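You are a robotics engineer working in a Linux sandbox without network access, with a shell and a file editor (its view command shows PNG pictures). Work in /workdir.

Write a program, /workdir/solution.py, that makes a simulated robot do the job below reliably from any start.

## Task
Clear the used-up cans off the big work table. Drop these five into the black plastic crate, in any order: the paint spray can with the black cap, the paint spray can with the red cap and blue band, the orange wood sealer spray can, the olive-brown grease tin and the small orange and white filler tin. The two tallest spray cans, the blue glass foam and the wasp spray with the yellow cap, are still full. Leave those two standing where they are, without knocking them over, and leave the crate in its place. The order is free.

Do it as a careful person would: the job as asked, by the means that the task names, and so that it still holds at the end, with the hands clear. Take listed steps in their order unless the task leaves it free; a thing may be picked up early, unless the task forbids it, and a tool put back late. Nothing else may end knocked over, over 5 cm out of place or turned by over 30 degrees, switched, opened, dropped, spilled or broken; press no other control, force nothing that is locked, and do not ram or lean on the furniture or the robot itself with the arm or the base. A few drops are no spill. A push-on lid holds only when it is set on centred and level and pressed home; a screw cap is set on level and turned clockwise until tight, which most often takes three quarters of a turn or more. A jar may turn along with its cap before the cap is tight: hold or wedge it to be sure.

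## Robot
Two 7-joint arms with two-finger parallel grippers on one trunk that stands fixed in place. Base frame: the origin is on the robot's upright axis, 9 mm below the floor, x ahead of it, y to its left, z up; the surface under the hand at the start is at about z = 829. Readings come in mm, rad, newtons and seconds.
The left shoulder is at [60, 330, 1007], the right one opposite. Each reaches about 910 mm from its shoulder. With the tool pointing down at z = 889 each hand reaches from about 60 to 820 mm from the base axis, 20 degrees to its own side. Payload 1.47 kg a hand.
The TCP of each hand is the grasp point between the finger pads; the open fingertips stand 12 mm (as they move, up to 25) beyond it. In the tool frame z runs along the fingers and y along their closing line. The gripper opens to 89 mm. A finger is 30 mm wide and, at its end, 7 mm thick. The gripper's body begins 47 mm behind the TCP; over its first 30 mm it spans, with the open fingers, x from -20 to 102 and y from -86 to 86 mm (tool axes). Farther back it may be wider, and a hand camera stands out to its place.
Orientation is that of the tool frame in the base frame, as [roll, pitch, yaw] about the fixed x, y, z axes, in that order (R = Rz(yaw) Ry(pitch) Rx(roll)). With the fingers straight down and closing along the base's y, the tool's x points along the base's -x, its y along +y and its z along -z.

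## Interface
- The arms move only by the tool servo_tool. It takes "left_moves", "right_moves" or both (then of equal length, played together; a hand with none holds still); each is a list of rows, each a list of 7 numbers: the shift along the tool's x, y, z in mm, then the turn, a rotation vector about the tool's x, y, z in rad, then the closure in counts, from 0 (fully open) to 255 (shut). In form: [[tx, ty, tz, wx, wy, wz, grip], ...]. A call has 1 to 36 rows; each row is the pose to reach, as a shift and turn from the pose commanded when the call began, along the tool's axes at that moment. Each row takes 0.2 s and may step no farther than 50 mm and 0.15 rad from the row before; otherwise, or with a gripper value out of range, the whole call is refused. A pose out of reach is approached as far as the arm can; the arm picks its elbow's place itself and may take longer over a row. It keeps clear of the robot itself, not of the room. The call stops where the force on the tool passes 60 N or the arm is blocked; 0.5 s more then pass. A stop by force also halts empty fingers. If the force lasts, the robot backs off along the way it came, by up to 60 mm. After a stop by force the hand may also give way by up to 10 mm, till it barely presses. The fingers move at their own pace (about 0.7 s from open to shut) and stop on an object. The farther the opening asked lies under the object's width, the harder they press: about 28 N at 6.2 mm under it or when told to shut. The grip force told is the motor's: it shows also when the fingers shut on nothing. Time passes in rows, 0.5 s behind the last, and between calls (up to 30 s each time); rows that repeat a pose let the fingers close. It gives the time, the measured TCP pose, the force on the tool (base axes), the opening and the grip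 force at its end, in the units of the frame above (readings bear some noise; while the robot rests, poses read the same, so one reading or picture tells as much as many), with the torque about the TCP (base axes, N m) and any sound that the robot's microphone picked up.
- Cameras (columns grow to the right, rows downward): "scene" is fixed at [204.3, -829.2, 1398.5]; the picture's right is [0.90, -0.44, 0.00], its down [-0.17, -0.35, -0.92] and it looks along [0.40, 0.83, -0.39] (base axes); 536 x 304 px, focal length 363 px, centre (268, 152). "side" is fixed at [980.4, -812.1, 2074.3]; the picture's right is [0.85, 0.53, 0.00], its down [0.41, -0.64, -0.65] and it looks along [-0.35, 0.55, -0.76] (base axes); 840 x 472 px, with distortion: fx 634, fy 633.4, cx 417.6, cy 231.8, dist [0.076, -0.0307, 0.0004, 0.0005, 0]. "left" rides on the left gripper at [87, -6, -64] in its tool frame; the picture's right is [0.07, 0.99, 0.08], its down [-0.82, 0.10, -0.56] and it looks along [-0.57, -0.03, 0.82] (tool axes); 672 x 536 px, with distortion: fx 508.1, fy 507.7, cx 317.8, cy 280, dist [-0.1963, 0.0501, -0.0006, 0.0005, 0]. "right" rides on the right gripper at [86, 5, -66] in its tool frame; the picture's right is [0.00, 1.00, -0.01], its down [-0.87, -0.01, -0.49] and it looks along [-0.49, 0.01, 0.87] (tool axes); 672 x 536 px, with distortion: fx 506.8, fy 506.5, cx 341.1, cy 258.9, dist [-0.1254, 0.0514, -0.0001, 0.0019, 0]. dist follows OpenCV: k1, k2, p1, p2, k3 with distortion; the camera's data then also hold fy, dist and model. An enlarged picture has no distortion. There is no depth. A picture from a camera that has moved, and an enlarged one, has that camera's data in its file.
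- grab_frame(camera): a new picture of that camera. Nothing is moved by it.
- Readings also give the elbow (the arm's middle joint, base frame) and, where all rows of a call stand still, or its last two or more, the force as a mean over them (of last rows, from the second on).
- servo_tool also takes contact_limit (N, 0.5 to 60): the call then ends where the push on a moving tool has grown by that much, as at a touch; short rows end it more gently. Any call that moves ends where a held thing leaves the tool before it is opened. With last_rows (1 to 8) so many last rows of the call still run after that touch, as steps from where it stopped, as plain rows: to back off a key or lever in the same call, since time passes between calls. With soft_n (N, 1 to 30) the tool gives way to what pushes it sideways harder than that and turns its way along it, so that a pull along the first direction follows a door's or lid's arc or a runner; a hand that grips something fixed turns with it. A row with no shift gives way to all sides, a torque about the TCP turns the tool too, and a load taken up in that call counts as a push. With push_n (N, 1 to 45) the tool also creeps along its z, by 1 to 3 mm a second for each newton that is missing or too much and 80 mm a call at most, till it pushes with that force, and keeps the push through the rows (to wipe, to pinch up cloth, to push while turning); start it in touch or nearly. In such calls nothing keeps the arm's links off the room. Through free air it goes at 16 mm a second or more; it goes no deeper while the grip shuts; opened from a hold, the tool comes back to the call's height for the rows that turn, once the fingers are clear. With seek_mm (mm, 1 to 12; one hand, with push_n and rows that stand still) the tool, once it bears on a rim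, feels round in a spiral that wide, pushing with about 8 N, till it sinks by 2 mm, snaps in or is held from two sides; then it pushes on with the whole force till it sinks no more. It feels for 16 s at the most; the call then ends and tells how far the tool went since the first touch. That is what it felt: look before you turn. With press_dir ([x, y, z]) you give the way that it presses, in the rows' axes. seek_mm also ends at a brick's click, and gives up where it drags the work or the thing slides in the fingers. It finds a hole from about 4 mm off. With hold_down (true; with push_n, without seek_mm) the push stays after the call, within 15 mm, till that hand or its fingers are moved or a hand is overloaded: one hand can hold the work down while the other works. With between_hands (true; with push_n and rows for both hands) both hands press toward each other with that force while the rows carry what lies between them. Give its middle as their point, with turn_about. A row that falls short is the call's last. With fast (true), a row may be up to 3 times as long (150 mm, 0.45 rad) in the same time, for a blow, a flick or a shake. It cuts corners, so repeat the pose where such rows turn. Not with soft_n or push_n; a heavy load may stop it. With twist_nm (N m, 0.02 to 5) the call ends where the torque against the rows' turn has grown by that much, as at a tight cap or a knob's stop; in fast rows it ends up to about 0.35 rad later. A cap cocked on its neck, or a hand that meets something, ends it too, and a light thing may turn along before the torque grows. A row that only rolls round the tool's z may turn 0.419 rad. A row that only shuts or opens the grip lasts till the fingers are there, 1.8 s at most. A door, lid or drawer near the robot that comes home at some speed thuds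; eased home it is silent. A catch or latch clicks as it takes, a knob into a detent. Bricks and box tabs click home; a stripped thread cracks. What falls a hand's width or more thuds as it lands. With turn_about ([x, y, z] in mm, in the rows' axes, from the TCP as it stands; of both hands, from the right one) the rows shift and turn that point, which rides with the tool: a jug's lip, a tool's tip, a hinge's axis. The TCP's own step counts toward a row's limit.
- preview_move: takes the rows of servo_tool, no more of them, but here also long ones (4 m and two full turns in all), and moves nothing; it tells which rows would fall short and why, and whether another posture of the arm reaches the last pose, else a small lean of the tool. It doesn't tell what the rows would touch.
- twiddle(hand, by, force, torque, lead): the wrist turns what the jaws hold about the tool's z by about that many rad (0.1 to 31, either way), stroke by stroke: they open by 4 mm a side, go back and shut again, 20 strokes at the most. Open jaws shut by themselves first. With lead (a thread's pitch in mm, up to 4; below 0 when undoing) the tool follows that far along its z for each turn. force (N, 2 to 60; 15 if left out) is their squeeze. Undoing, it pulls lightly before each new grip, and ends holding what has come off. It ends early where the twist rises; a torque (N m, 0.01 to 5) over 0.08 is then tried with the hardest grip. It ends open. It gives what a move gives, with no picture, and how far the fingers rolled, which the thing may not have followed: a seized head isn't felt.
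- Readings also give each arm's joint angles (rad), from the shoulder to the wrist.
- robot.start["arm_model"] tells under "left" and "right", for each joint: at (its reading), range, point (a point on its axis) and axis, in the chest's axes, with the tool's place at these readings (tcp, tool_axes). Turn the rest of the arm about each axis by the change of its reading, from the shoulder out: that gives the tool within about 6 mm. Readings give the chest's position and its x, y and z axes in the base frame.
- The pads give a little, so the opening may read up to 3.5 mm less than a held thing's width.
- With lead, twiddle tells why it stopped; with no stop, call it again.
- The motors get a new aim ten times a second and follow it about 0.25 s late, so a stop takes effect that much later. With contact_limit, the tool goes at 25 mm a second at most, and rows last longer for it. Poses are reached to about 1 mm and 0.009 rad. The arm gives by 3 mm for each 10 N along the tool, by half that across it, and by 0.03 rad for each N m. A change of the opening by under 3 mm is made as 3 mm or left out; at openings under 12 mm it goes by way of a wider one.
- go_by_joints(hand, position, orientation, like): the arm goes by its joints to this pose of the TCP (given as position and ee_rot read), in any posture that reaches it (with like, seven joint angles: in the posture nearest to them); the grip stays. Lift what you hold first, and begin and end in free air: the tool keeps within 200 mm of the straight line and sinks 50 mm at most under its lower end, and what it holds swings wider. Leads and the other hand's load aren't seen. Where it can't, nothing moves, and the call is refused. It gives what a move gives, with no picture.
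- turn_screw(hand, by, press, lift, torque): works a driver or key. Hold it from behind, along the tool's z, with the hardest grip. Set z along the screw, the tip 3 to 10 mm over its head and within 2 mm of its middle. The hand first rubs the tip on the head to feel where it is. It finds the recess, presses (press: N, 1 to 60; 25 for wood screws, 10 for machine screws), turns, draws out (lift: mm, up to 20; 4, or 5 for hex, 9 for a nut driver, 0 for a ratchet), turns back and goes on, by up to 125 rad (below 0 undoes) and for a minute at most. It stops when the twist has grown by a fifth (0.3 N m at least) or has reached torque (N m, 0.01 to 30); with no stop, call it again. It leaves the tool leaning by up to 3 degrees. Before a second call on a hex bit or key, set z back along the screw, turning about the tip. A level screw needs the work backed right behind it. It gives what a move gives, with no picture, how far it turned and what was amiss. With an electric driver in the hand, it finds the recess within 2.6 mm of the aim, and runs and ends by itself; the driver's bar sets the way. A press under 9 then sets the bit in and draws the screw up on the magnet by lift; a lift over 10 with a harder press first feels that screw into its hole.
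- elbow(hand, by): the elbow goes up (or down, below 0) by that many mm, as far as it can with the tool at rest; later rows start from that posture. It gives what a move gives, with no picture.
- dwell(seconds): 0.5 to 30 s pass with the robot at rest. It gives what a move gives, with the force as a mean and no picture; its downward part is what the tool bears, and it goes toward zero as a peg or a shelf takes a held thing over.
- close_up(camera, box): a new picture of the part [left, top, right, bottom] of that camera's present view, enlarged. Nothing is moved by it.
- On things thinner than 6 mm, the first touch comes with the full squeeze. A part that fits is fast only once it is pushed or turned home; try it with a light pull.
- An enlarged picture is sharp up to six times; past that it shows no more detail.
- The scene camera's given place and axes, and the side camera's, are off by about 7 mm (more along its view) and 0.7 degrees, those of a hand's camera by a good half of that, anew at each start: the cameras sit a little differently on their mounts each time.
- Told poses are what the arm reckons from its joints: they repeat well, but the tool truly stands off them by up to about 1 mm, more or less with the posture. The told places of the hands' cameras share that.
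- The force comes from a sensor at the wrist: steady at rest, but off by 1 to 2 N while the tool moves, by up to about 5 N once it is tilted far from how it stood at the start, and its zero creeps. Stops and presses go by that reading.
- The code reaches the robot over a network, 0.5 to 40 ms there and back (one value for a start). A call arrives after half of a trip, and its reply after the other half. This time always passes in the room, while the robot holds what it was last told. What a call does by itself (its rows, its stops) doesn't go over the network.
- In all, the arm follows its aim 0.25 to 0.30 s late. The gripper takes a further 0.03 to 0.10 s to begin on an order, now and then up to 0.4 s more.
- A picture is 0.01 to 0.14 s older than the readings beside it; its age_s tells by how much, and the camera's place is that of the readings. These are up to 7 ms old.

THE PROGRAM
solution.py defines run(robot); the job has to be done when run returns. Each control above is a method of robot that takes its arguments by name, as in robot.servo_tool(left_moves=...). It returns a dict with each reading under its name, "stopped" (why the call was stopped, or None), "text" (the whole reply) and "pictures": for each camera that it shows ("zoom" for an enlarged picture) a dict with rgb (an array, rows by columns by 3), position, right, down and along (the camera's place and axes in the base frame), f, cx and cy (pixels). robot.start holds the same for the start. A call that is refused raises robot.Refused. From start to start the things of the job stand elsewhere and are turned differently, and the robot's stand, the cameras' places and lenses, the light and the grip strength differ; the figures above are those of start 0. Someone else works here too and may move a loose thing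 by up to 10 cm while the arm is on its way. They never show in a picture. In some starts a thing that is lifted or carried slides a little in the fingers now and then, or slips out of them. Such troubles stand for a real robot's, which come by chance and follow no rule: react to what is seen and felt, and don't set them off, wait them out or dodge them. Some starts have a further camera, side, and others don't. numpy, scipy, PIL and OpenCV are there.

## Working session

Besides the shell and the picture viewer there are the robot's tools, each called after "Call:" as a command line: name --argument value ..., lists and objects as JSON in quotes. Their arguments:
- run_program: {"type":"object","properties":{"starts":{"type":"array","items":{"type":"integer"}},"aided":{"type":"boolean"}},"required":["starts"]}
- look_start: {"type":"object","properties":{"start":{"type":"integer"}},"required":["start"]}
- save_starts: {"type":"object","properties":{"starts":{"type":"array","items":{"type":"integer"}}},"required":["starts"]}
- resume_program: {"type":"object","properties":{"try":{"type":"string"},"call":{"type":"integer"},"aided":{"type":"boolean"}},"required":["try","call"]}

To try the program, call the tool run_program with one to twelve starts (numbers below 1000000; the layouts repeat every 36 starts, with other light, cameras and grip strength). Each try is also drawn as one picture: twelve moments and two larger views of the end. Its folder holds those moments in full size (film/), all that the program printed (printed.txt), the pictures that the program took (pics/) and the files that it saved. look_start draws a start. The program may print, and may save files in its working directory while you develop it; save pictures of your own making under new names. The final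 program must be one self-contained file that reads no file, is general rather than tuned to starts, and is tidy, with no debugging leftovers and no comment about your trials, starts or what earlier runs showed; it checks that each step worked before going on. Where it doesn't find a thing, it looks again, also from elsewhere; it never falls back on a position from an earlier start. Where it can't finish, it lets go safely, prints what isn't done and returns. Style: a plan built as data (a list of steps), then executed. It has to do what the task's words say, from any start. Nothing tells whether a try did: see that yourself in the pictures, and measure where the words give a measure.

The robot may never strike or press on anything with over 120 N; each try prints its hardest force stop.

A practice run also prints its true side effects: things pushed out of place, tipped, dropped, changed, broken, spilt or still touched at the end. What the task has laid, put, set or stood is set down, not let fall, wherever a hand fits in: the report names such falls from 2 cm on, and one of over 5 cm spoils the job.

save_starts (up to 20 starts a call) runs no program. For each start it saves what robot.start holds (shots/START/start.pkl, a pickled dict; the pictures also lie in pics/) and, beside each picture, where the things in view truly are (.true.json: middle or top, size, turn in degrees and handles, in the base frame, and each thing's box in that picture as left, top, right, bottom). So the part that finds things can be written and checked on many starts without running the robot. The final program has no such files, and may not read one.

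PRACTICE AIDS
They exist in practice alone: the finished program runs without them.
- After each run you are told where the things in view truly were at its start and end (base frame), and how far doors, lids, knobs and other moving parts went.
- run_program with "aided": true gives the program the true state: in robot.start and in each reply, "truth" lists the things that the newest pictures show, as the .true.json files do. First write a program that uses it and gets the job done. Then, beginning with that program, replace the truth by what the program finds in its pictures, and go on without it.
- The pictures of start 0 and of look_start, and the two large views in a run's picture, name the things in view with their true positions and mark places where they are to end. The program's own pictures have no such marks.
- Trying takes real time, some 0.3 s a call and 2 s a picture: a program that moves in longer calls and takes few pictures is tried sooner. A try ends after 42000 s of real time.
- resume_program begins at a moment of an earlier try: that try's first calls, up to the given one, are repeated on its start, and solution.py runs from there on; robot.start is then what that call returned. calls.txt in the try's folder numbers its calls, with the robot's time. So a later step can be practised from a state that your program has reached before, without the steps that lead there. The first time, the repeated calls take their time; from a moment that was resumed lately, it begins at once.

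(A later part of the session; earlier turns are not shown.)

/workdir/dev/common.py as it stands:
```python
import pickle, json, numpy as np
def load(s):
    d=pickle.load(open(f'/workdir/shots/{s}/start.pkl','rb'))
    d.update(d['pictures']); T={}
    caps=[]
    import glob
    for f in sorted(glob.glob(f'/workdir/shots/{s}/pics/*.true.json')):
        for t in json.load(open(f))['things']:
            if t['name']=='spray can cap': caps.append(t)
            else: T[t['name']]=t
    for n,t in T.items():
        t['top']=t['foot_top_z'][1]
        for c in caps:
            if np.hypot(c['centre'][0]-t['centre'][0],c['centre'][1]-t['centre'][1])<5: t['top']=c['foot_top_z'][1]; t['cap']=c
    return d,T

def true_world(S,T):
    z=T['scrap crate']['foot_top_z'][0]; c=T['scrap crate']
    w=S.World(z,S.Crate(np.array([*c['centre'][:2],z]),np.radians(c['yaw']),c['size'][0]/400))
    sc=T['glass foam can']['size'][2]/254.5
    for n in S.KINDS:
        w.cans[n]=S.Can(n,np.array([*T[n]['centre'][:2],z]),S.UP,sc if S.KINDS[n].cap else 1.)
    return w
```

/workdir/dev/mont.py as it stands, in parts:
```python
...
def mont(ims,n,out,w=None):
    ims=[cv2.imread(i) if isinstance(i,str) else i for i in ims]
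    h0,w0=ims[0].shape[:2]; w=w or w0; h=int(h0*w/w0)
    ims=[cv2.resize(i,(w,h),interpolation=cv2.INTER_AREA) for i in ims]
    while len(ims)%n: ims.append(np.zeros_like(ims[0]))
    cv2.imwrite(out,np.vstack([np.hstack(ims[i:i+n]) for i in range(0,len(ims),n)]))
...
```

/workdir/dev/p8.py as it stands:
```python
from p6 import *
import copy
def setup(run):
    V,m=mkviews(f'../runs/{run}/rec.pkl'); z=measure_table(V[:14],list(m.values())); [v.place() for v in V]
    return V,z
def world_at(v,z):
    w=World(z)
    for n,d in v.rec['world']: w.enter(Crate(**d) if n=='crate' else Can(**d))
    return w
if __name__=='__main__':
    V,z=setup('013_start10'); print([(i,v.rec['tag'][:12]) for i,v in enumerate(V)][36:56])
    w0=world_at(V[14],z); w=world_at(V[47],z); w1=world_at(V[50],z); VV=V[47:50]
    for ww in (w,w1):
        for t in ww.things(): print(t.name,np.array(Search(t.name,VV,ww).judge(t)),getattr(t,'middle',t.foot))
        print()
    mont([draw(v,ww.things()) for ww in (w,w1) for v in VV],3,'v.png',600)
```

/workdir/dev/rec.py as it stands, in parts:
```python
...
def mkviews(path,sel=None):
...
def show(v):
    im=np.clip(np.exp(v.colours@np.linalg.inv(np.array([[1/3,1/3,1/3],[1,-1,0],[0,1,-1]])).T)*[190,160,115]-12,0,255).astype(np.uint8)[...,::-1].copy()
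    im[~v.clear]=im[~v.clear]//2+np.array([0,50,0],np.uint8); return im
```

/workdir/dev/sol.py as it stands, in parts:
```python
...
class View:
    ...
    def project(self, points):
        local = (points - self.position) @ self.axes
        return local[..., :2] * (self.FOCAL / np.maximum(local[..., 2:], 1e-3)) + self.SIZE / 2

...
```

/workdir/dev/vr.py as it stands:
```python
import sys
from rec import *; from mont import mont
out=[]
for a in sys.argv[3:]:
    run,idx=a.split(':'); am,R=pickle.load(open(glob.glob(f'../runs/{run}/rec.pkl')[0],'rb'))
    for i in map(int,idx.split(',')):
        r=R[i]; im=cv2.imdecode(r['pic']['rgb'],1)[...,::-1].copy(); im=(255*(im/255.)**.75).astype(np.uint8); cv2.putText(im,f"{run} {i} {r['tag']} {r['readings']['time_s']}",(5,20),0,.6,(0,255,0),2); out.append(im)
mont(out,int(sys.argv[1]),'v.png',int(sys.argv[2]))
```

Call:
run_program --starts '[5,6,7,16,17,18,19,20,21,22,23,24]'

```text
start 5: the program ran to its end; ended at 302 s after 161 calls; force stops 0; side effects: none; picture: runs/024_start5/film.png
truly, at the start (base frame, mm): black paint can middle [447.0, 392.0, 903.0], turned -93.0 degrees; scrap crate middle [825.0, -35.0, 897.0], turned -86.0 degrees; red paint can middle [493.0, -262.0, 913.0], turned 9.0 degrees; wood sealer can middle [584.0, 149.0, 910.0], turned -89.0 degrees; grease tin middle [453.0, 250.0, 890.0], turned -123.0 degrees; filler tin middle [600.0, -316.0, 880.0], turned -75.0 degrees; glass foam can middle [466.0, 130.0, 944.0], turned -70.0 degrees; wasp spray can middle [523.0, -29.0, 941.0], turned 61.0 degrees; spray can cap middle [466.0, 130.0, 1065.0], turned -70.0 degrees; spray can cap middle [447.0, 392.0, 983.0], turned -93.0 degrees; spray can cap middle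 [523.0, -29.0, 1060.0], turned 61.0 degrees; spray can cap middle [584.0, 149.0, 998.0], turned -89.0 degrees; spray can cap middle [493.0, -262.0, 1003.0], turned 9.0 degrees
truly, at the end (base frame, mm): black paint can middle [727.0, -4.0, 859.0], turned 4.0 degrees; scrap crate middle [825.0, -35.0, 897.0], turned -86.0 degrees; red paint can middle [830.0, -177.0, 859.0], turned 92.0 degrees; wood sealer can middle [869.0, -53.0, 882.0], turned -133.0 degrees; grease tin middle [797.0, 85.0, 901.0], turned -91.0 degrees; filler tin middle [818.0, -102.0, 891.0], turned -83.0 degrees; glass foam can middle [466.0, 130.0, 944.0], turned -70.0 degrees; wasp spray can middle [523.0, -29.0, 941.0], turned 61.0 degrees
truly, parts that move: left screw slides from 0 (shut) to 22 (open) mm: 0 at the start, 0 to 0 on the way, 0 at the end; nail slides from 0 (shut) to 22 (open) mm: 0 at the start, 0 to 0 on the way, 0 at the end; right screw slides from 0 (shut) to 22 (open) mm: 0 at the start, 0 to 0 on the way, 0 at the end; teal drill trigger slides from 0 (shut) to 8 (open) mm: -0 at the start, -0 to -0 on the way, -0 at the end
  [14] .40 .45 .49 .45 .50 .42 .42 .46 
bla l 0.3/8.9 f160   [25] bla m0.44 t89 d49 
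red r 0.3/7.1 f141   [36] red m0.42 t87 d7 
woo l 0.4/14.2 f163   [47] woo m0.36 t74 d106 
gre l 0.3/5.9 f65U   [56] gre m0.41 t0 d4 
fil r 0.3/5.2 f100U   [65] fil m0.40 t0 d3 
Done: the five used-up cans are in the crate and the two full ones stand.

start 6: the program ran to its end; ended at 346 s after 188 calls; force stops 0; side effects: none; picture: runs/024_start6/film.png
truly, at the start (base frame, mm): black paint can middle [377.0, 371.0, 899.0], turned 164.0 degrees; scrap crate middle [769.0, -158.0, 897.0], turned 89.0 degrees; red paint can middle [330.0, -660.0, 910.0], turned 168.0 degrees; wood sealer can middle [410.0, 107.0, 907.0], turned 23.0 degrees; grease tin middle [251.0, 38.0, 886.0], turned -94.0 degrees; filler tin middle [286.0, -386.0, 876.0], turned -21.0 degrees; glass foam can middle [276.0, 119.0, 941.0], turned -2.0 degrees; wasp spray can middle [462.0, -233.0, 938.0], turned 41.0 degrees; spray can cap middle [276.0, 119.0, 1063.0], turned -2.0 degrees; spray can cap middle [410.0, 107.0, 996.0], turned 23.0 degrees; spray can cap middle [462.0, -233.0, 1058.0], turned 41.0 degrees; spray can cap middle [377.0, 371.0, 980.0], turned 164.0 degrees
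truly, at the end (base frame, mm): black paint can middle [775.0, -75.0, 856.0], turned -77.0 degrees; scrap crate middle [769.0, -158.0, 897.0], turned 89.0 degrees; red paint can middle [768.0, -248.0, 856.0], turned -146.0 degrees; wood sealer can middle [775.0, -178.0, 921.0], turned 6.0 degrees; grease tin middle [868.0, -198.0, 851.0], turned -177.0 degrees; filler tin middle [711.0, -298.0, 888.0], turned -44.0 degrees; glass foam can middle [276.0, 119.0, 941.0], turned -2.0 degrees; wasp spray can middle [462.0, -233.0, 938.0], turned 41.0 degrees; spray can cap middle [462.0, -233.0, 1058.0], turned 41.0 degrees
truly, parts that move: nail slides from 0 (shut) to 22 (open) mm: 0 at the start, 0 to 0 on the way, 0 at the end; right screw slides from 0 (shut) to 22 (open) mm: 0 at the start, 0 to 0 on the way, 0 at the end; left screw slides from 0 (shut) to 22 (open) mm: 0 at the start, 0 to 0 on the way, 0 at the end; teal drill trigger slides from 0 (shut) to 8 (open) mm: -0 at the start, -0 to -0 on the way, -0 at the end
  [14] .41 .51 .48 .47 .46 .46 .48 .41 
red r 0.2/5.6 f5   [25] red m0.39 t89 d23 
bla l 0.3/8.0 f161   [36] bla m0.25 t92 d36 
woo r 0.6/10.8 f100   [47] woo m0.47 t91 d13 ['red paint can']
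  [61] 
fil r 0.3/6.7 f100U   [70] fil m0.46 t0 d23 
gre r 0.9/5.1 f50U   [79] gre m0.32 t90 d133 
Done: the five used-up cans are in the crate and the two full ones stand.

start 7: the program ran to its end; ended at 308 s after 163 calls; force stops 0; side effects: none; picture: runs/024_start7/film.png
truly, at the start (base frame, mm): black paint can middle [464.0, 160.0, 907.0], turned 100.0 degrees; scrap crate middle [859.0, -111.0, 911.0], turned 86.0 degrees; red paint can middle [374.0, -579.0, 917.0], turned 56.0 degrees; wood sealer can middle [413.0, 8.0, 915.0], turned 156.0 degrees; grease tin middle [528.0, 17.0, 899.0], turned 5.0 degrees; filler tin middle [556.0, -91.0, 889.0], turned -24.0 degrees; glass foam can middle [602.0, 105.0, 946.0], turned -83.0 degrees; wasp spray can middle [478.0, -250.0, 944.0], turned 117.0 degrees; spray can cap middle [478.0, -250.0, 1057.0], turned 117.0 degrees; spray can cap middle [413.0, 8.0, 998.0], turned 156.0 degrees; spray can cap middle [464.0, 160.0, 983.0], turned 100.0 degrees; spray can cap middle [602.0, 104.0, 1061.0], turned -83.0 degrees; spray can cap middle [374.0, -579.0, 1003.0], turned 56.0 degrees
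truly, at the end (base frame, mm): black paint can middle [968.0, -76.0, 868.0], turned -4.0 degrees; scrap crate middle [859.0, -111.0, 911.0], turned 86.0 degrees; red paint can middle [864.0, -231.0, 868.0], turned -93.0 degrees; wood sealer can middle [882.0, -75.0, 867.0], turned -12.0 degrees; grease tin middle [795.0, -141.0, 911.0], turned 36.0 degrees; filler tin middle [783.0, -20.0, 901.0], turned -15.0 degrees; glass foam can middle [602.0, 105.0, 946.0], turned -83.0 degrees; wasp spray can middle [478.0, -250.0, 944.0], turned 117.0 degrees; spray can cap middle [478.0, -250.0, 1057.0], turned 117.0 degrees
truly, parts that move: right screw slides from 0 (shut) to 22 (open) mm: 0 at the start, 0 to 0 on the way, 0 at the end; teal drill trigger slides from 0 (shut) to 8 (open) mm: -0 at the start, -0 to -0 on the way, -0 at the end; left screw slides from 0 (shut) to 22 (open) mm: 0 at the start, 0 to 0 on the way, 0 at the end
  [14] .40 .53 .49 .49 .48 .44 .47 .47 
red r 0.2/7.1 f161   [25] red m0.40 t89 d29 
bla l 0.4/11.0 f185   [36] bla m0.35 t87 d202 
woo r 0.5/7.5 f65   [47] woo m0.34 t88 d21 
gre r 0.7/5.5 f65U   [56] gre m0.28 t0 d5 
fil r 0.6/5.1 f65U   [65] fil m0.35 t0 d13 
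Done: the five used-up cans are in the crate and the two full ones stand.

start 16: the program ran to its end; ended at 335 s after 196 calls; force stops 0; side effects: none; picture: runs/024_start16/film.png
truly, at the start (base frame, mm): black paint can middle [572.0, 234.0, 893.0], turned 17.0 degrees; scrap crate middle [867.0, -81.0, 894.0], turned -90.0 degrees; red paint can middle [486.0, -173.0, 903.0], turned -142.0 degrees; wood sealer can middle [652.0, -174.0, 900.0], turned -1.0 degrees; grease tin middle [588.0, 17.0, 888.0], turned 158.0 degrees; filler tin middle [401.0, -282.0, 878.0], turned 177.0 degrees; glass foam can middle [677.0, 191.0, 931.0], turned 107.0 degrees; wasp spray can middle [455.0, -430.0, 929.0], turned -64.0 degrees; spray can cap middle [486.0, -173.0, 986.0], turned -142.0 degrees; spray can cap middle [455.0, -430.0, 1038.0], turned -64.0 degrees; spray can cap middle [652.0, -174.0, 981.0], turned -1.0 degrees; spray can cap middle [572.0, 234.0, 967.0], turned 17.0 degrees; spray can cap middle [677.0, 191.0, 1043.0], turned 107.0 degrees
truly, at the end (base frame, mm): black paint can middle [925.0, -139.0, 854.0], turned -36.0 degrees; scrap crate middle [867.0, -81.0, 894.0], turned -90.0 degrees; red paint can middle [769.0, -55.0, 854.0], turned -179.0 degrees; wood sealer can middle [917.0, -7.0, 854.0], turned 158.0 degrees; grease tin middle [808.0, -202.0, 899.0], turned 90.0 degrees; filler tin middle [862.0, 67.0, 881.0], turned -71.0 degrees; glass foam can middle [677.0, 191.0, 931.0], turned 107.0 degrees; wasp spray can middle [455.0, -430.0, 929.0], turned -64.0 degrees; spray can cap middle [455.0, -430.0, 1038.0], turned -64.0 degrees
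truly, parts that move: nail slides from 0 (shut) to 22 (open) mm: 0 at the start, 0 to 0 on the way, 0 at the end; right screw slides from 0 (shut) to 22 (open) mm: 0 at the start, 0 to 0 on the way, 0 at the end; left screw slides from 0 (shut) to 22 (open) mm: 0 at the start, 0 to 0 on the way, 0 at the end
  [14] .38 .52 .48 .48 .48 .48 .46 .45 
bla r 0.7/9.2 f161   [25] bla m0.42 t89 d70 
red l 0.5/7.9 f185   [36] red m0.39 t90 d15 
woo r 0.9/8.1 f83 Could not lift the wood sealer can: stopped in row 8 (right hand): the held thing left the tool; the commanded pose is now the measured one
  [44] woo m0.47 t90 d375 OUT 
woo r 0.4/9.5 f103   [53] woo m0.44 t90 d54 
gre r 0.4/4.7 f80U   [62] gre m0.42 t0 d1 
fil l 0.5/7.4 f100U Could not carry the filler tin: stopped in row 10 (left hand): the held thing left the tool; the commanded pose is now the measured one
  [69] fil m0.30 t86 d275 OUT 
fil r 0.4/11.8 f83   [78] fil m0.47 t65 d105 
Done: the five used-up cans are in the crate and the two full ones stand.

start 17: the program ran to its end; ended at 282 s after 161 calls; force stops 0; side effects: none; picture: runs/024_start17/film.png
truly, at the start (base frame, mm): black paint can middle [466.0, 211.0, 921.0], turned 32.0 degrees; scrap crate middle [864.0, -5.0, 914.0], turned 179.0 degrees; red paint can middle [415.0, -500.0, 932.0], turned 166.0 degrees; wood sealer can middle [511.0, -237.0, 929.0], turned -170.0 degrees; grease tin middle [500.0, -29.0, 904.0], turned 48.0 degrees; filler tin middle [398.0, -292.0, 894.0], turned -157.0 degrees; glass foam can middle [638.0, 199.0, 964.0], turned 90.0 degrees; wasp spray can middle [443.0, -140.0, 961.0], turned 29.0 degrees; spray can cap middle [638.0, 199.0, 1091.0], turned 90.0 degrees; spray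 can cap middle [443.0, -140.0, 1085.0], turned 29.0 degrees; spray can cap middle [466.0, 211.0, 1005.0], turned 32.0 degrees; spray can cap middle [511.0, -237.0, 1021.0], turned -170.0 degrees; spray can cap middle [415.0, -500.0, 1026.0], turned 166.0 degrees
truly, at the end (base frame, mm): black paint can middle [856.0, 11.0, 876.0], turned 23.0 degrees; scrap crate middle [863.0, -10.0, 914.0], turned 180.0 degrees; red paint can middle [942.0, 12.0, 875.0], turned -168.0 degrees; wood sealer can middle [793.0, -16.0, 875.0], turned 23.0 degrees; grease tin middle [709.0, -13.0, 916.0], turned 60.0 degrees; filler tin middle [734.0, -74.0, 906.0], turned 164.0 degrees; glass foam can middle [638.0, 199.0, 964.0], turned 90.0 degrees; wasp spray can middle [443.0, -140.0, 961.0], turned 29.0 degrees; spray can cap middle [443.0, -140.0, 1085.0], turned 29.0 degrees
truly, parts that move: teal drill trigger slides from 0 (shut) to 8 (open) mm: -0 at the start, -0 to -0 on the way, -0 at the end
  [14] .37 .50 .50 .51 .47 .49 .43 .36 
red r 0.2/8.5 f83   [25] red m0.40 t89 d149 
bla l 0.3/9.9 f140   [36] bla m0.37 t88 d50 
woo r 0.5/9.0 f83   [47] woo m0.35 t91 d32 
fil r 0.3/7.4 f100U   [56] fil m0.35 t0 d6 
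gre l 0.4/8.9 f185U   [65] gre m0.22 t0 d10 
Done: the five used-up cans are in the crate and the two full ones stand.

start 18: the program ran to its end; ended at 426 s after 249 calls; force stops 0; side effects: none; picture: runs/024_start18/film.png
truly, at the start (base frame, mm): black paint can middle [628.0, 389.0, 900.0], turned -68.0 degrees; scrap crate middle [842.0, -137.0, 900.0], turned -90.0 degrees; red paint can middle [376.0, -470.0, 910.0], turned -104.0 degrees; wood sealer can middle [616.0, 145.0, 907.0], turned -176.0 degrees; grease tin middle [436.0, 1.0, 895.0], turned -78.0 degrees; filler tin middle [522.0, -181.0, 885.0], turned 42.0 degrees; glass foam can middle [505.0, 113.0, 938.0], turned 78.0 degrees; wasp spray can middle [541.0, -327.0, 935.0], turned 120.0 degrees; spray can cap middle [505.0, 113.0, 1048.0], turned 78.0 degrees; spray can cap middle [616.0, 145.0, 987.0], turned -176.0 degrees; spray can cap middle [541.0, -327.0, 1044.0], turned 120.0 degrees; spray can cap middle [628.0, 389.0, 973.0], turned -68.0 degrees; spray can cap middle [376.0, -470.0, 992.0], turned -104.0 degrees
truly, at the end (base frame, mm): black paint can middle [772.0, -137.0, 861.0], turned -160.0 degrees; scrap crate middle [842.0, -136.0, 900.0], turned -90.0 degrees; red paint can middle [935.0, -110.0, 861.0], turned 0.0 degrees; wood sealer can middle [868.0, -91.0, 861.0], turned -175.0 degrees; grease tin middle [867.0, -235.0, 906.0], turned -167.0 degrees; filler tin middle [903.0, -77.0, 921.0], turned -136.0 degrees; glass foam can middle [505.0, 113.0, 938.0], turned 78.0 degrees; wasp spray can middle [541.0, -327.0, 935.0], turned 120.0 degrees; spray can cap middle [541.0, -327.0, 1044.0], turned 120.0 degrees
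truly, parts that move: nail slides from 0 (shut) to 22 (open) mm: 0 at the start, 0 to 0 on the way, 0 at the end; right screw slides from 0 (shut) to 22 (open) mm: 0 at the start, 0 to 0 on the way, 0 at the end; left screw slides from 0 (shut) to 22 (open) mm: 0 at the start, 0 to 0 on the way, 0 at the end
  [14] .36 .52 .52 .50 .50 .49 .50 .44 
red r 0.3/8.6 f51   [25] red m0.37 t88 d64 
bla l 0.3/9.3 f141 Could not lift the black paint can: stopped in row 5 (left hand): the held thing left the tool; the commanded pose is now the measured one
  [33] bla m0.39 t89 d385 OUT 
woo l 0.5/11.6 f143   [44] woo m0.39 t89 d100 
bla l 0.6/8.7 f163   [53] bla m0.36 t88 d24 
gre r 0.3/4.6 f65U   [62] gre m0.42 t0 d3 
fil l 0.5/5.6 f100U Could not lift the filler tin: stopped in row 8 (left hand): the held thing left the tool; the commanded pose is now the measured one
  [69] fil m0.46 t89 d279 OUT 
fil r 1.4/11.0 f80   [78] fil m0.44 t90 d54 ['red paint can']
  [92] ['red paint can']
  [106] 
Done: the five used-up cans are in the crate and the two full ones stand.

start 19: the program ran to its end; ended at 719 s after 489 calls; force stops 0; side effects: none; picture: runs/024_start19/film.png
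truly, at the start (base frame, mm): black paint can middle [426.0, 389.0, 895.0], turned 58.0 degrees; scrap crate middle [887.0, -42.0, 896.0], turned -83.0 degrees; red paint can middle [435.0, -485.0, 904.0], turned -150.0 degrees; wood sealer can middle [578.0, -155.0, 902.0], turned -158.0 degrees; grease tin middle [556.0, 123.0, 891.0], turned -27.0 degrees; filler tin middle [454.0, -200.0, 881.0], turned -155.0 degrees; glass foam can middle [451.0, 133.0, 932.0], turned 0.0 degrees; wasp spray can middle [576.0, -435.0, 930.0], turned -130.0 degrees; spray can cap middle [451.0, 133.0, 1041.0], turned 0.0 degrees; spray can cap middle [578.0, -155.0, 981.0], turned -158.0 degrees; spray can cap middle [426.0, 389.0, 967.0], turned 58.0 degrees; spray can cap middle [576.0, -435.0, 1037.0], turned -130.0 degrees; spray can cap middle [435.0, -485.0, 986.0], turned -150.0 degrees
truly, at the end (base frame, mm): black paint can middle [979.0, -4.0, 857.0], turned 6.0 degrees; scrap crate middle [887.0, -42.0, 896.0], turned -83.0 degrees; red paint can middle [439.0, -478.0, 904.0], turned -148.0 degrees; wood sealer can middle [904.0, 31.0, 857.0], turned -165.0 degrees; grease tin middle [827.0, 15.0, 902.0], turned -89.0 degrees; filler tin middle [827.0, -139.0, 892.0], turned 133.0 degrees; glass foam can middle [451.0, 133.0, 932.0], turned 0.0 degrees; wasp spray can middle [576.0, -435.0, 930.0], turned -130.0 degrees; spray can cap middle [576.0, -435.0, 1037.0], turned -130.0 degrees; spray can cap middle [439.0, -478.0, 986.0], turned -148.0 degrees
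truly, parts that move: teal drill trigger slides from 0 (shut) to 8 (open) mm: -0 at the start, -0 to -0 on the way, -0 at the end; right screw slides from 0 (shut) to 22 (open) mm: 0 at the start, 0 to 0 on the way, 0 at the end; left screw slides from 0 (shut) to 22 (open) mm: 0 at the start, 0 to 0 on the way, 0 at the end; nail slides from 0 (shut) to 22 (open) mm: 0 at the start, 0 to 0 on the way, 0 at the end
  [14] .37 .51 .51 .48 .47 .47 .46 .44 
red r 0.3/9.2 f185 s46 Could not hold the red paint can: it slid 46 mm in the fingers
  [22] red m0.51 t0 d582 OUT 
red r 0.3/9.2 f185 s40 Could not hold the red paint can: it slid 40 mm in the fingers
  [30] red m0.50 t0 d582 OUT 
red r 0.3/9.2 f185 s38 Could not hold the red paint can: it slid 38 mm in the fingers
  [38] red m0.51 t0 d579 OUT 
red r 0.3/9.2 f185 s38 Could not hold the red paint can: it slid 38 mm in the fingers
  [46] red m0.51 t0 d579 OUT 
red r 0.3/9.2 f185 s41 Could not hold the red paint can: it slid 41 mm in the fingers
  [54] red m0.51 t0 d579 OUT 
red r 0.3/9.2 f185 s43 Could not hold the red paint can: it slid 43 mm in the fingers
  [62] red m0.51 t0 d579 OUT 
red r 0.3/9.2 f185 s39 Could not hold the red paint can: it slid 39 mm in the fingers
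  [70] red m0.51 t0 d578 OUT 
red r 0.3/9.2 f185 s39 Could not hold the red paint can: it slid 39 mm in the fingers
  [78] red m0.51 t0 d576 OUT 
red r 0.3/9.2 f185 s37 Could not hold the red paint can: it slid 37 mm in the fingers
  [86] red m0.51 t0 d575 OUT 
red r 0.3/9.2 f185 s42 Could not hold the red paint can: it slid 42 mm in the fingers
  [94] red m0.51 t0 d574 OUT 
bla l 0.3/8.7 f185   [105] bla m0.40 t86 d185 
fil r 0.3/5.6 f65U   [114] fil m0.35 t0 d7 
woo r 0.5/8.7 f141 s49 Could not hold the wood sealer can: it slid 49 mm in the fingers
  [122] woo m0.45 t0 d298 OUT 
woo r 0.5/8.7 f141 s51 Could not hold the wood sealer can: it slid 51 mm in the fingers
  [130] woo m0.45 t0 d297 OUT 
woo r 0.5/8.7 f141 s45 Could not hold the wood sealer can: it slid 45 mm in the fingers
  [138] woo m0.45 t0 d298 OUT 
woo r 0.5/8.7 f141 s51 Could not hold the wood sealer can: it slid 51 mm in the fingers
  [146] woo m0.44 t0 d301 OUT 
woo r 0.5/8.7 f141 s55 Could not hold the wood sealer can: it slid 55 mm in the fingers
  [154] woo m0.45 t0 d298 OUT 
woo r 0.5/8.7 f141 s49 Could not hold the wood sealer can: it slid 49 mm in the fingers
  [162] woo m0.45 t0 d298 OUT 
woo r 0.5/8.7 f141 s48 Could not hold the wood sealer can: it slid 48 mm in the fingers
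  [170] woo m0.45 t0 d296 OUT 
woo l 2.7/8.3 f140   [181] woo m0.35 t90 d79 
gre r 1.0/4.8 f35U   [190] gre m0.37 t0 d2 
Not done: the red paint can is not in the crate

start 20: the program ran to its end; ended at 608 s after 378 calls; force stops 0; side effects: none; picture: runs/024_start20/film.png
truly, at the start (base frame, mm): black paint can middle [403.0, 224.0, 916.0], turned 66.0 degrees; scrap crate middle [858.0, 33.0, 903.0], turned -87.0 degrees; red paint can middle [526.0, -437.0, 926.0], turned 96.0 degrees; wood sealer can middle [563.0, 179.0, 924.0], turned -56.0 degrees; grease tin middle [398.0, 57.0, 899.0], turned 105.0 degrees; filler tin middle [537.0, -99.0, 889.0], turned 60.0 degrees; glass foam can middle [763.0, 291.0, 959.0], turned -77.0 degrees; wasp spray can middle [435.0, -76.0, 956.0], turned -22.0 degrees; spray can cap middle [403.0, 224.0, 999.0], turned 66.0 degrees; spray can cap middle [435.0, -76.0, 1080.0], turned -22.0 degrees; spray can cap middle [563.0, 179.0, 1016.0], turned -56.0 degrees; spray can cap middle [526.0, -437.0, 1021.0], turned 96.0 degrees; spray can cap middle [763.0, 291.0, 1086.0], turned -77.0 degrees
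truly, at the end (base frame, mm): black paint can middle [387.0, 219.0, 916.0], turned 59.0 degrees; scrap crate middle [858.0, 33.0, 903.0], turned -87.0 degrees; red paint can middle [864.0, 13.0, 869.0], turned 177.0 degrees; wood sealer can middle [940.0, 16.0, 869.0], turned -2.0 degrees; grease tin middle [786.0, 107.0, 910.0], turned -112.0 degrees; filler tin middle [791.0, 30.0, 900.0], turned 137.0 degrees; glass foam can middle [763.0, 291.0, 959.0], turned -77.0 degrees; wasp spray can middle [435.0, -76.0, 956.0], turned -22.0 degrees; spray can cap middle [387.0, 219.0, 999.0], turned 59.0 degrees
truly, parts that move: nail slides from 0 (shut) to 22 (open) mm: 0 at the start, 0 to 0 on the way, 0 at the end; right screw slides from 0 (shut) to 22 (open) mm: 0 at the start, 0 to 0 on the way, 0 at the end; left screw slides from 0 (shut) to 22 (open) mm: 0 at the start, 0 to 0 on the way, 0 at the end
  [14] .43 .53 .51 .48 .49 .45 .42 .45 
red r 0.3/8.4 f185 Could not carry the red paint can: stopped in row 5 (right hand): the held thing left the tool; the commanded pose is now the measured one
  [23] red m0.46 t91 d412 OUT 
bla l 0.3/8.6 f141 s58 Could not hold the black paint can: it slid 58 mm in the fingers
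  [31] bla m0.44 t0 d431 OUT 
bla l 0.3/8.6 f141 s64 Could not hold the black paint can: it slid 64 mm in the fingers
  [39] bla m0.43 t0 d432 OUT 
bla l 0.3/8.6 f141 s58 Could not hold the black paint can: it slid 58 mm in the fingers
  [47] bla m0.43 t0 d433 OUT 
bla l 0.3/8.6 f141 s53 Could not hold the black paint can: it slid 53 mm in the fingers
  [55] bla m0.45 t0 d435 OUT 
bla l 0.3/8.6 f141 s64 Could not hold the black paint can: it slid 64 mm in the fingers
  [63] bla m0.43 t0 d435 OUT 
bla l 0.3/8.6 f141 s65 Could not hold the black paint can: it slid 65 mm in the fingers
  [71] bla m0.42 t0 d437 OUT 
bla l 0.3/8.6 f141 s61 Could not hold the black paint can: it slid 61 mm in the fingers
  [79] bla m0.43 t0 d438 OUT 
bla l 0.3/8.6 f141 s54 Could not hold the black paint can: it slid 54 mm in the fingers
  [87] bla m0.42 t0 d440 OUT 
bla l 0.3/8.6 f141 s52 Could not hold the black paint can: it slid 52 mm in the fingers
  [95] bla m0.42 t0 d441 OUT 
bla l 0.3/8.6 f141 s51 Could not hold the black paint can: it slid 51 mm in the fingers
  [103] bla m0.42 t0 d442 OUT 
woo l 0.3/8.5 f141   [114] woo m0.42 t91 d162 
red r 0.5/8.5 f143 Could not lift the red paint can: stopped in row 4 (right hand): the held thing left the tool; the commanded pose is now the measured one
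  [121] red m0.46 t90 d393 OUT 
red r 0.4/8.2 f143   [130] red m0.41 t90 d86 
gre l 0.5/5.0 f35U   [139] gre m0.34 t0 d0 
fil l 1.1/5.6 f80U   [148] fil m0.39 t0 d0 
Not done: the black paint can is not in the crate

start 21: the program ran to its end; ended at 543 s after 274 calls; force stops 0; side effects: none; picture: runs/024_start21/film.png
truly, at the start (base frame, mm): black paint can middle [536.0, 222.0, 901.0], turned -162.0 degrees; scrap crate middle [880.0, -77.0, 903.0], turned -81.0 degrees; red paint can middle [481.0, -316.0, 910.0], turned 91.0 degrees; wood sealer can middle [455.0, -78.0, 908.0], turned -90.0 degrees; grease tin middle [478.0, 25.0, 892.0], turned -29.0 degrees; filler tin middle [345.0, -50.0, 882.0], turned -11.0 degrees; glass foam can middle [370.0, 161.0, 939.0], turned -11.0 degrees; wasp spray can middle [603.0, -81.0, 937.0], turned 158.0 degrees; spray can cap middle [370.0, 161.0, 1054.0], turned -11.0 degrees; spray can cap middle [455.0, -78.0, 991.0], turned -90.0 degrees; spray can cap middle [481.0, -316.0, 996.0], turned 91.0 degrees; spray can cap middle [603.0, -81.0, 1050.0], turned 158.0 degrees; spray can cap middle [536.0, 222.0, 977.0], turned -162.0 degrees
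truly, at the end (base frame, mm): black paint can middle [979.0, -38.0, 860.0], turned -172.0 degrees; scrap crate middle [880.0, -78.0, 903.0], turned -81.0 degrees; red paint can middle [886.0, -223.0, 860.0], turned 101.0 degrees; wood sealer can middle [885.0, -44.0, 860.0], turned -13.0 degrees; grease tin middle [821.0, 24.0, 904.0], turned 46.0 degrees; filler tin middle [801.0, -76.0, 894.0], turned -85.0 degrees; glass foam can middle [370.0, 161.0, 939.0], turned -11.0 degrees; wasp spray can middle [603.0, -81.0, 937.0], turned 158.0 degrees; spray can cap middle [370.0, 161.0, 1054.0], turned -11.0 degrees
truly, parts that move: nail slides from 0 (shut) to 22 (open) mm: 0 at the start, 0 to 0 on the way, 0 at the end; right screw slides from 0 (shut) to 22 (open) mm: 0 at the start, 0 to 0 on the way, 0 at the end; left screw slides from 0 (shut) to 22 (open) mm: 0 at the start, 0 to 0 on the way, 0 at the end; teal drill trigger slides from 0 (shut) to 8 (open) mm: -0 at the start, -0 to -0 on the way, -0 at the end
  [14] .35 .50 .46 .48 .46 .44 .47 .40 
red r 0.3/8.3 f161   [25] red m0.40 t92 d7 
bla l 0.4/8.8 f185 Could not aim at the crate: the crate and the red paint can moved
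  [33] ['crate', 'red paint can', 'black paint can']
  [36] cra m0.30 bla m0.43 t0 d352 OUT 
bla l 0.3/10.5 f186 Could not aim at the crate: the crate and the red paint can moved
  [44] ['crate', 'red paint can', 'black paint can']
  [47] cra m0.30 bla m0.44 t0 d350 OUT 
bla l 0.4/8.8 f185 Could not aim at the crate: the crate and the red paint can moved
  [55] ['crate', 'red paint can', 'black paint can']
  [58] cra m0.31 bla m0.44 t0 d350 OUT 
bla l 0.3/9.9 f188 Could not aim at the black paint can: the crate and the red paint can moved
  [63] cra m0.30 
bla l 0.3/10.5 f186 Could not aim at the black paint can: the crate and the red paint can moved
  [68] cra m0.31 
bla l 0.3/10.5 f186 Could not aim at the black paint can: the crate and the red paint can moved
  [73] cra m0.30 
bla l 0.3/10.5 f186   [84] bla m0.31 t92 d198 
woo r 0.4/10.7 f140   [95] woo m0.41 t90 d54 
fil r 0.3/6.8 f80U   [104] fil m0.33 t0 d2 
gre l 0.4/5.8 f50U   [113] gre m0.31 t0 d2 
Done: the five used-up cans are in the crate and the two full ones stand.

start 22: the program ran to its end; ended at 886 s after 544 calls; force stops 0; side effects: none; picture: runs/024_start22/film.png
truly, at the start (base frame, mm): black paint can middle [464.0, 386.0, 914.0], turned 109.0 degrees; scrap crate middle [860.0, -110.0, 903.0], turned 90.0 degrees; red paint can middle [451.0, -533.0, 925.0], turned -78.0 degrees; wood sealer can middle [516.0, -68.0, 922.0], turned -8.0 degrees; grease tin middle [424.0, 230.0, 899.0], turned -75.0 degrees; filler tin middle [614.0, -282.0, 889.0], turned 124.0 degrees; glass foam can middle [531.0, 83.0, 956.0], turned 64.0 degrees; wasp spray can middle [483.0, -276.0, 954.0], turned -85.0 degrees; spray can cap middle [531.0, 83.0, 1081.0], turned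 64.0 degrees; spray can cap middle [483.0, -276.0, 1075.0], turned -85.0 degrees; spray can cap middle [516.0, -68.0, 1012.0], turned -8.0 degrees; spray can cap middle [464.0, 386.0, 996.0], turned 109.0 degrees
truly, at the end (base frame, mm): black paint can middle [898.0, -75.0, 869.0], turned -28.0 degrees; scrap crate middle [857.0, -106.0, 903.0], turned 89.0 degrees; red paint can middle [453.0, -533.0, 925.0], turned -77.0 degrees; wood sealer can middle [513.0, -64.0, 922.0], turned -7.0 degrees; grease tin middle [790.0, -19.0, 910.0], turned -113.0 degrees; filler tin middle [769.0, -102.0, 900.0], turned 76.0 degrees; glass foam can middle [531.0, 83.0, 956.0], turned 64.0 degrees; wasp spray can middle [483.0, -276.0, 954.0], turned -85.0 degrees; spray can cap middle [483.0, -276.0, 1075.0], turned -85.0 degrees; spray can cap middle [453.0, -533.0, 1017.0], turned -77.0 degrees
truly, parts that move: nail slides from 0 (shut) to 22 (open) mm: 0 at the start, 0 to 0 on the way, 0 at the end; right screw slides from 0 (shut) to 22 (open) mm: 0 at the start, 0 to 0 on the way, 0 at the end; left screw slides from 0 (shut) to 22 (open) mm: 0 at the start, 0 to 0 on the way, 0 at the end
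t0 d531 OUT 
red r 0.3/7.3 f141 s57 Could not hold the red paint can: it slid 57 mm in the fingers
  [38] red m0.50 t0 d530 OUT 
red r 0.3/7.3 f141 s52 Could not hold the red paint can: it slid 52 mm in the fingers
  [46] red m0.49 t0 d529 OUT 
red r 0.3/7.3 f141 s55 Could not hold the red paint can: it slid 55 mm in the fingers
  [54] red m0.48 t0 d528 OUT 
red r 0.3/7.3 f141 s61 Could not hold the red paint can: it slid 61 mm in the fingers
  [62] red m0.49 t0 d529 OUT 
red r 0.3/7.3 f141 s50 Could not hold the red paint can: it slid 50 mm in the fingers
  [70] red m0.49 t0 d530 OUT 
red r 0.3/7.3 f141 s59 Could not hold the red paint can: it slid 59 mm in the fingers
  [78] red m0.48 t0 d531 OUT 
red r 0.3/7.3 f141 s65 Could not hold the red paint can: it slid 65 mm in the fingers
  [86] red m0.48 t0 d530 OUT 
red r 0.3/7.3 f141 s59 Could not hold the red paint can: it slid 59 mm in the fingers
  [94] red m0.48 t0 d530 OUT 
bla l 0.3/10.4 f161   [105] bla m0.35 t90 d130 
woo r 0.6/16.8 f143 s47 Could not hold the wood sealer can: it slid 47 mm in the fingers
  [113] woo m0.49 t0 d345 OUT 
woo r 0.6/16.9 f143 s48 Could not hold the wood sealer can: it slid 48 mm in the fingers
  [121] woo m0.49 t0 d346 OUT 
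woo r 0.6/16.7 f83 s44 Could not hold the wood sealer can: it slid 44 mm in the fingers
  [129] woo m0.48 t0 d365 OUT 
woo r 0.6/16.4 f83 s44 Could not hold the wood sealer can: it slid 44 mm in the fingers
  [137] cra m0.17 woo m0.48 t0 d365 OUT 
woo r 0.6/9.6 f163 s42 Could not hold the wood sealer can: it slid 42 mm in the fingers
  [145] woo m0.49 t0 d228 OUT 
woo r 0.6/9.5 f163 s47 Could not hold the wood sealer can: it slid 47 mm in the fingers
  [153] woo m0.49 t0 d228 OUT 
woo r 0.6/10.8 f141 s58 Could not hold the wood sealer can: it slid 58 mm in the fingers
  [161] woo m0.48 t0 d280 OUT 
woo r 0.6/10.1 f103 s56 Could not hold the wood sealer can: it slid 56 mm in the fingers
  [169] woo m0.49 t0 d267 OUT 
woo r 0.6/9.9 f103 s44 Could not hold the wood sealer can: it slid 44 mm in the fingers
  [177] woo m0.50 t0 d267 OUT 
woo r 0.6/9.8 f103 s58 Could not hold the wood sealer can: it slid 58 mm in the fingers
  [185] woo m0.49 t0 d269 OUT 
gre r 0.5/6.1 f35U   [194] gre m0.34 t0 d8 
fil r 3.5/5.4 f35U Could not aim at the filler tin: the crate and the black paint can and the grease tin moved
  [199] cra m0.17 
fil r 3.5/5.6 f35U   [208] fil m0.22 t0 d8 
Not done: the red paint can is not in the crate; the wood sealer can is not in the crate

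start 23: the program ran to its end; ended at 277 s after 157 calls; force stops 0; side effects: none; picture: runs/024_start23/film.png
truly, at the start (base frame, mm): black paint can middle [346.0, 95.0, 913.0], turned -177.0 degrees; scrap crate middle [826.0, -6.0, 903.0], turned -84.0 degrees; red paint can middle [561.0, -407.0, 923.0], turned -50.0 degrees; wood sealer can middle [570.0, -133.0, 921.0], turned -73.0 degrees; grease tin middle [459.0, 227.0, 900.0], turned -151.0 degrees; filler tin middle [356.0, 1.0, 890.0], turned 0.0 degrees; glass foam can middle [503.0, 67.0, 954.0], turned 83.0 degrees; wasp spray can middle [648.0, -287.0, 952.0], turned -24.0 degrees; spray can cap middle [503.0, 67.0, 1076.0], turned 83.0 degrees; spray can cap middle [346.0, 95.0, 993.0], turned -177.0 degrees; spray can cap middle [570.0, -133.0, 1009.0], turned -73.0 degrees; spray can cap middle [648.0, -287.0, 1071.0], turned -24.0 degrees; spray can cap middle [561.0, -407.0, 1014.0], turned -50.0 degrees
truly, at the end (base frame, mm): black paint can middle [744.0, -18.0, 869.0], turned 6.0 degrees; scrap crate middle [826.0, -6.0, 903.0], turned -84.0 degrees; red paint can middle [900.0, 40.0, 869.0], turned -167.0 degrees; wood sealer can middle [847.0, -38.0, 869.0], turned -164.0 degrees; grease tin middle [801.0, 106.0, 911.0], turned -118.0 degrees; filler tin middle [749.0, -138.0, 901.0], turned -75.0 degrees; glass foam can middle [503.0, 67.0, 954.0], turned 83.0 degrees; wasp spray can middle [648.0, -287.0, 952.0], turned -24.0 degrees; spray can cap middle [648.0, -287.0, 1071.0], turned -24.0 degrees
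truly, parts that move: nail slides from 0 (shut) to 22 (open) mm: 0 at the start, 0 to 0 on the way, 0 at the end; right screw slides from 0 (shut) to 22 (open) mm: 0 at the start, 0 to 0 on the way, 0 at the end; left screw slides from 0 (shut) to 22 (open) mm: 0 at the start, 0 to 0 on the way, 0 at the end; teal drill trigger slides from 0 (shut) to 8 (open) mm: -0 at the start, -0 to -0 on the way, -0 at the end
  [14] .42 .54 .50 .54 .48 .50 .44 .48 
red r 0.3/10.0 f141   [25] red m0.38 t89 d155 
woo r 0.4/7.1 f23   [36] woo m0.44 t90 d24 
bla l 1.5/9.8 f160   [47] bla m0.31 t90 d2 
gre l 0.3/5.2 f65U   [56] gre m0.37 t0 d2 
fil r 0.4/9.5 f160U   [65] fil m0.32 t0 d25 
Done: the five used-up cans are in the crate and the two full ones stand.

start 24: the program ran to its end; ended at 496 s after 286 calls; force stops 0; side effects: spray can/cap came off; picture: runs/024_start24/film.png
truly, at the start (base frame, mm): black paint can middle [421.0, 495.0, 907.0], turned -159.0 degrees; scrap crate middle [823.0, 10.0, 911.0], turned 86.0 degrees; red paint can middle [407.0, -348.0, 917.0], turned -15.0 degrees; wood sealer can middle [400.0, -71.0, 915.0], turned 143.0 degrees; grease tin middle [432.0, -163.0, 901.0], turned 96.0 degrees; filler tin middle [551.0, 57.0, 891.0], turned -122.0 degrees; glass foam can middle [455.0, 281.0, 946.0], turned 34.0 degrees; wasp spray can middle [678.0, -290.0, 943.0], turned 46.0 degrees; spray can cap middle [407.0, -348.0, 1001.0], turned -15.0 degrees; spray can cap middle [455.0, 281.0, 1058.0], turned 34.0 degrees; spray can cap middle [400.0, -71.0, 996.0], turned 143.0 degrees; spray can cap middle [678.0, -290.0, 1053.0], turned 46.0 degrees; spray can cap middle [421.0, 495.0, 982.0], turned -159.0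 degrees
truly, at the end (base frame, mm): black paint can middle [933.0, 71.0, 868.0], turned 176.0 degrees; scrap crate middle [823.0, 10.0, 911.0], turned 86.0 degrees; red paint can middle [740.0, 91.0, 869.0], turned 176.0 degrees; wood sealer can middle [870.0, 45.0, 868.0], turned -4.0 degrees; grease tin middle [790.0, -65.0, 913.0], turned 28.0 degrees; filler tin middle [808.0, 35.0, 903.0], turned 179.0 degrees; glass foam can middle [455.0, 281.0, 946.0], turned 34.0 degrees; wasp spray can middle [678.0, -290.0, 943.0], turned 46.0 degrees; spray can cap middle [455.0, 281.0, 1058.0], turned 34.0 degrees
truly, parts that move: nail slides from 0 (shut) to 22 (open) mm: 0 at the start, 0 to 0 on the way, 0 at the end; right screw slides from 0 (shut) to 22 (open) mm: 0 at the start, 0 to 0 on the way, 0 at the end; left screw slides from 0 (shut) to 22 (open) mm: 0 at the start, 0 to 0 on the way, 0 at the end; teal drill trigger slides from 0 (shut) to 8 (open) mm: -0 at the start, -0 to -0 on the way, -0 at the end
  [14] .40 .54 .51 .46 .46 .47 .49 .47 
bla l 0.3/8.3 f51 s47 Could not hold the black paint can: it slid 47 mm in the fingers
  [22] bla m0.39 t0 d617 OUT 
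bla l 0.3/8.3 f51   [33] bla m0.27 t31 d27 
red r 0.3/7.8 f122   [44] red m0.41 t89 d33 
woo l 0.6/6.7 f38 s64 Could not hold the wood sealer can: it slid 64 mm in the fingers
  [52] woo m0.50 t0 d449 OUT 
woo l 0.6/6.7 f38 s63 Could not hold the wood sealer can: it slid 63 mm in the fingers
  [60] woo m0.51 t0 d450 OUT 
woo l 0.6/6.7 f38 s65 Could not hold the wood sealer can: it slid 65 mm in the fingers
  [68] woo m0.50 t0 d449 OUT 
woo l 0.6/7.1 f38 s55 Could not hold the wood sealer can: it slid 55 mm in the fingers
  [76] woo m0.49 t0 d436 OUT 
woo l 0.5/6.7 f38 s59 Could not hold the wood sealer can: it slid 59 mm in the fingers
  [84] woo m0.50 t0 d448 OUT 
woo l 0.5/6.7 f38   [95] woo m0.46 t90 d48 
gre r 0.3/4.5 f50U   [104] gre m0.41 t0 d11 
fil r 0.5/5.6 f80U   [113] fil m0.44 t0 d6 
Done: the five used-up cans are in the crate and the two full ones stand.
```

```bash
cd /workdir/dev && python3 vr.py 4 400 024_start19:18,118 024_start20:27 024_start22:34 024_start24:18,48,30,110
```

```text
(no output)
```

View /workdir/dev/v.png

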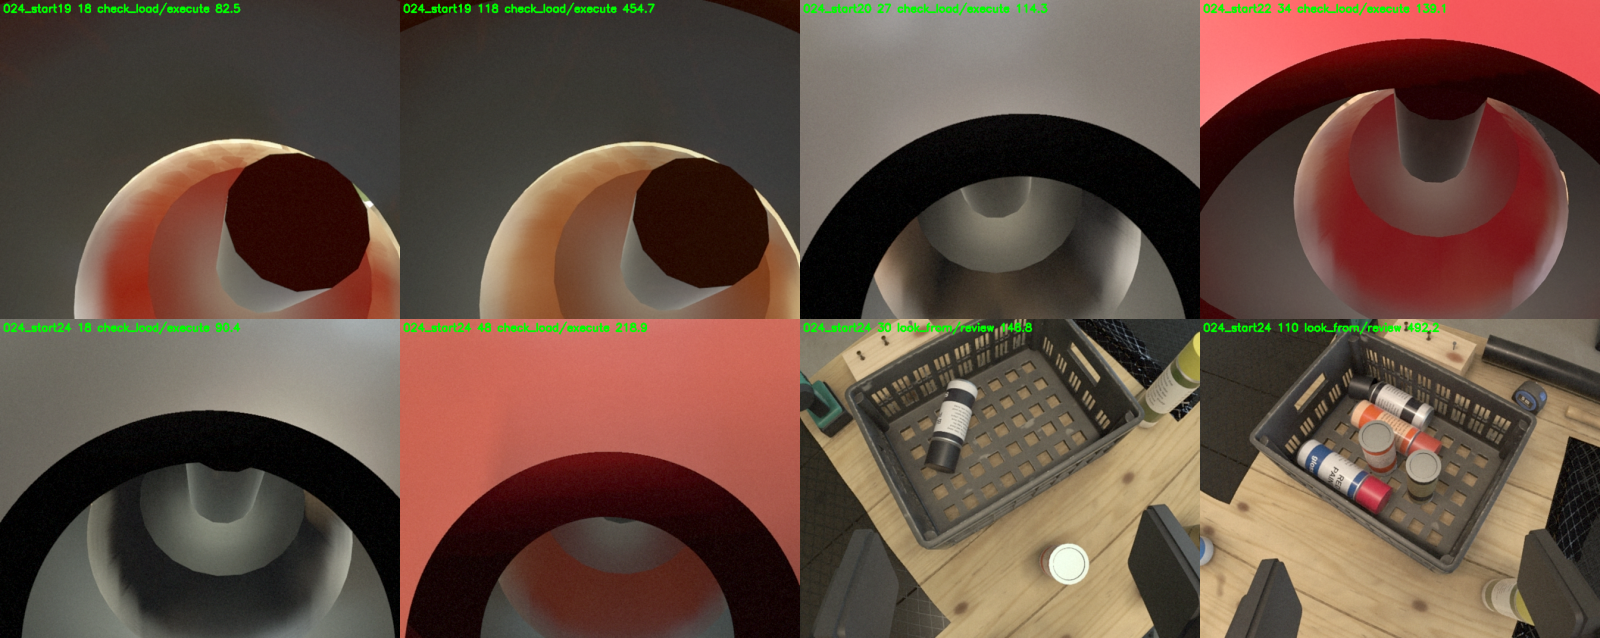

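```bash
cd /workdir/dev && python3 - <<'E'
from common import *
from scipy.spatial.transform import Rotation
np.set_printoptions(precision=2,suppress=True,linewidth=200)
for h in ('left','right'):
  o=[]
  for s in range(26):
    d,T=load(s); R=Rotation.from_euler('xyz',d[h+'_ee_rot']).as_matrix(); p=(np.array(d['pictures'][h]['position'])-d[h+'_position'])@R
    o.append([*p,(p-[0,0,8.9])@[.891,0,-.454],np.degrees(np.arcsin(np.array(d['pictures'][h]['along'])@R[:,0]))])
  o=np.array(o); print(h,o.min(0),o.max(0),o[:,3].round().astype(int))
E
python3 - <<'E'
from p8 import *
V,m=mkviews('../runs/024_start24/rec.pkl'); out=[]
for i in (30,41,49,57,65,73,81,92,101,110):
    v=V[i]; w=world_at(V[min(i+3,112)],0); c=w.cans['black paint can']; p=np.clip(v.project(c.middle).astype(int)-110,0,None)
    im=cv2.resize(show(v)[p[1]:p[1]+220,p[0]:p[0]+220],(330,330)); im=(255*(im/255)**.6).astype(np.uint8); cv2.putText(im,str(i),(5,20),0,.7,(0,255,0),2); out.append(im)
mont(out,5,'v.png',330)
E
```

```text
left [ 83.6   -5.15 -67.4  106.63 -35.99] [ 94.93   5.68 -61.2  118.77 -26.17] [110 114 108 111 114 116 107 114 119 115 109 114 115 119 112 111 114 117 111 111 111 109 117 109 107 115]
right [ 84.2   -5.98 -67.1  107.42 -35.94] [ 94.08   6.41 -60.7  117.96 -26.3 ] [110 117 107 111 117 116 113 114 113 113 109 116 117 110 115 113 117 116 114 111 111 113 108 118 110 112]
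```

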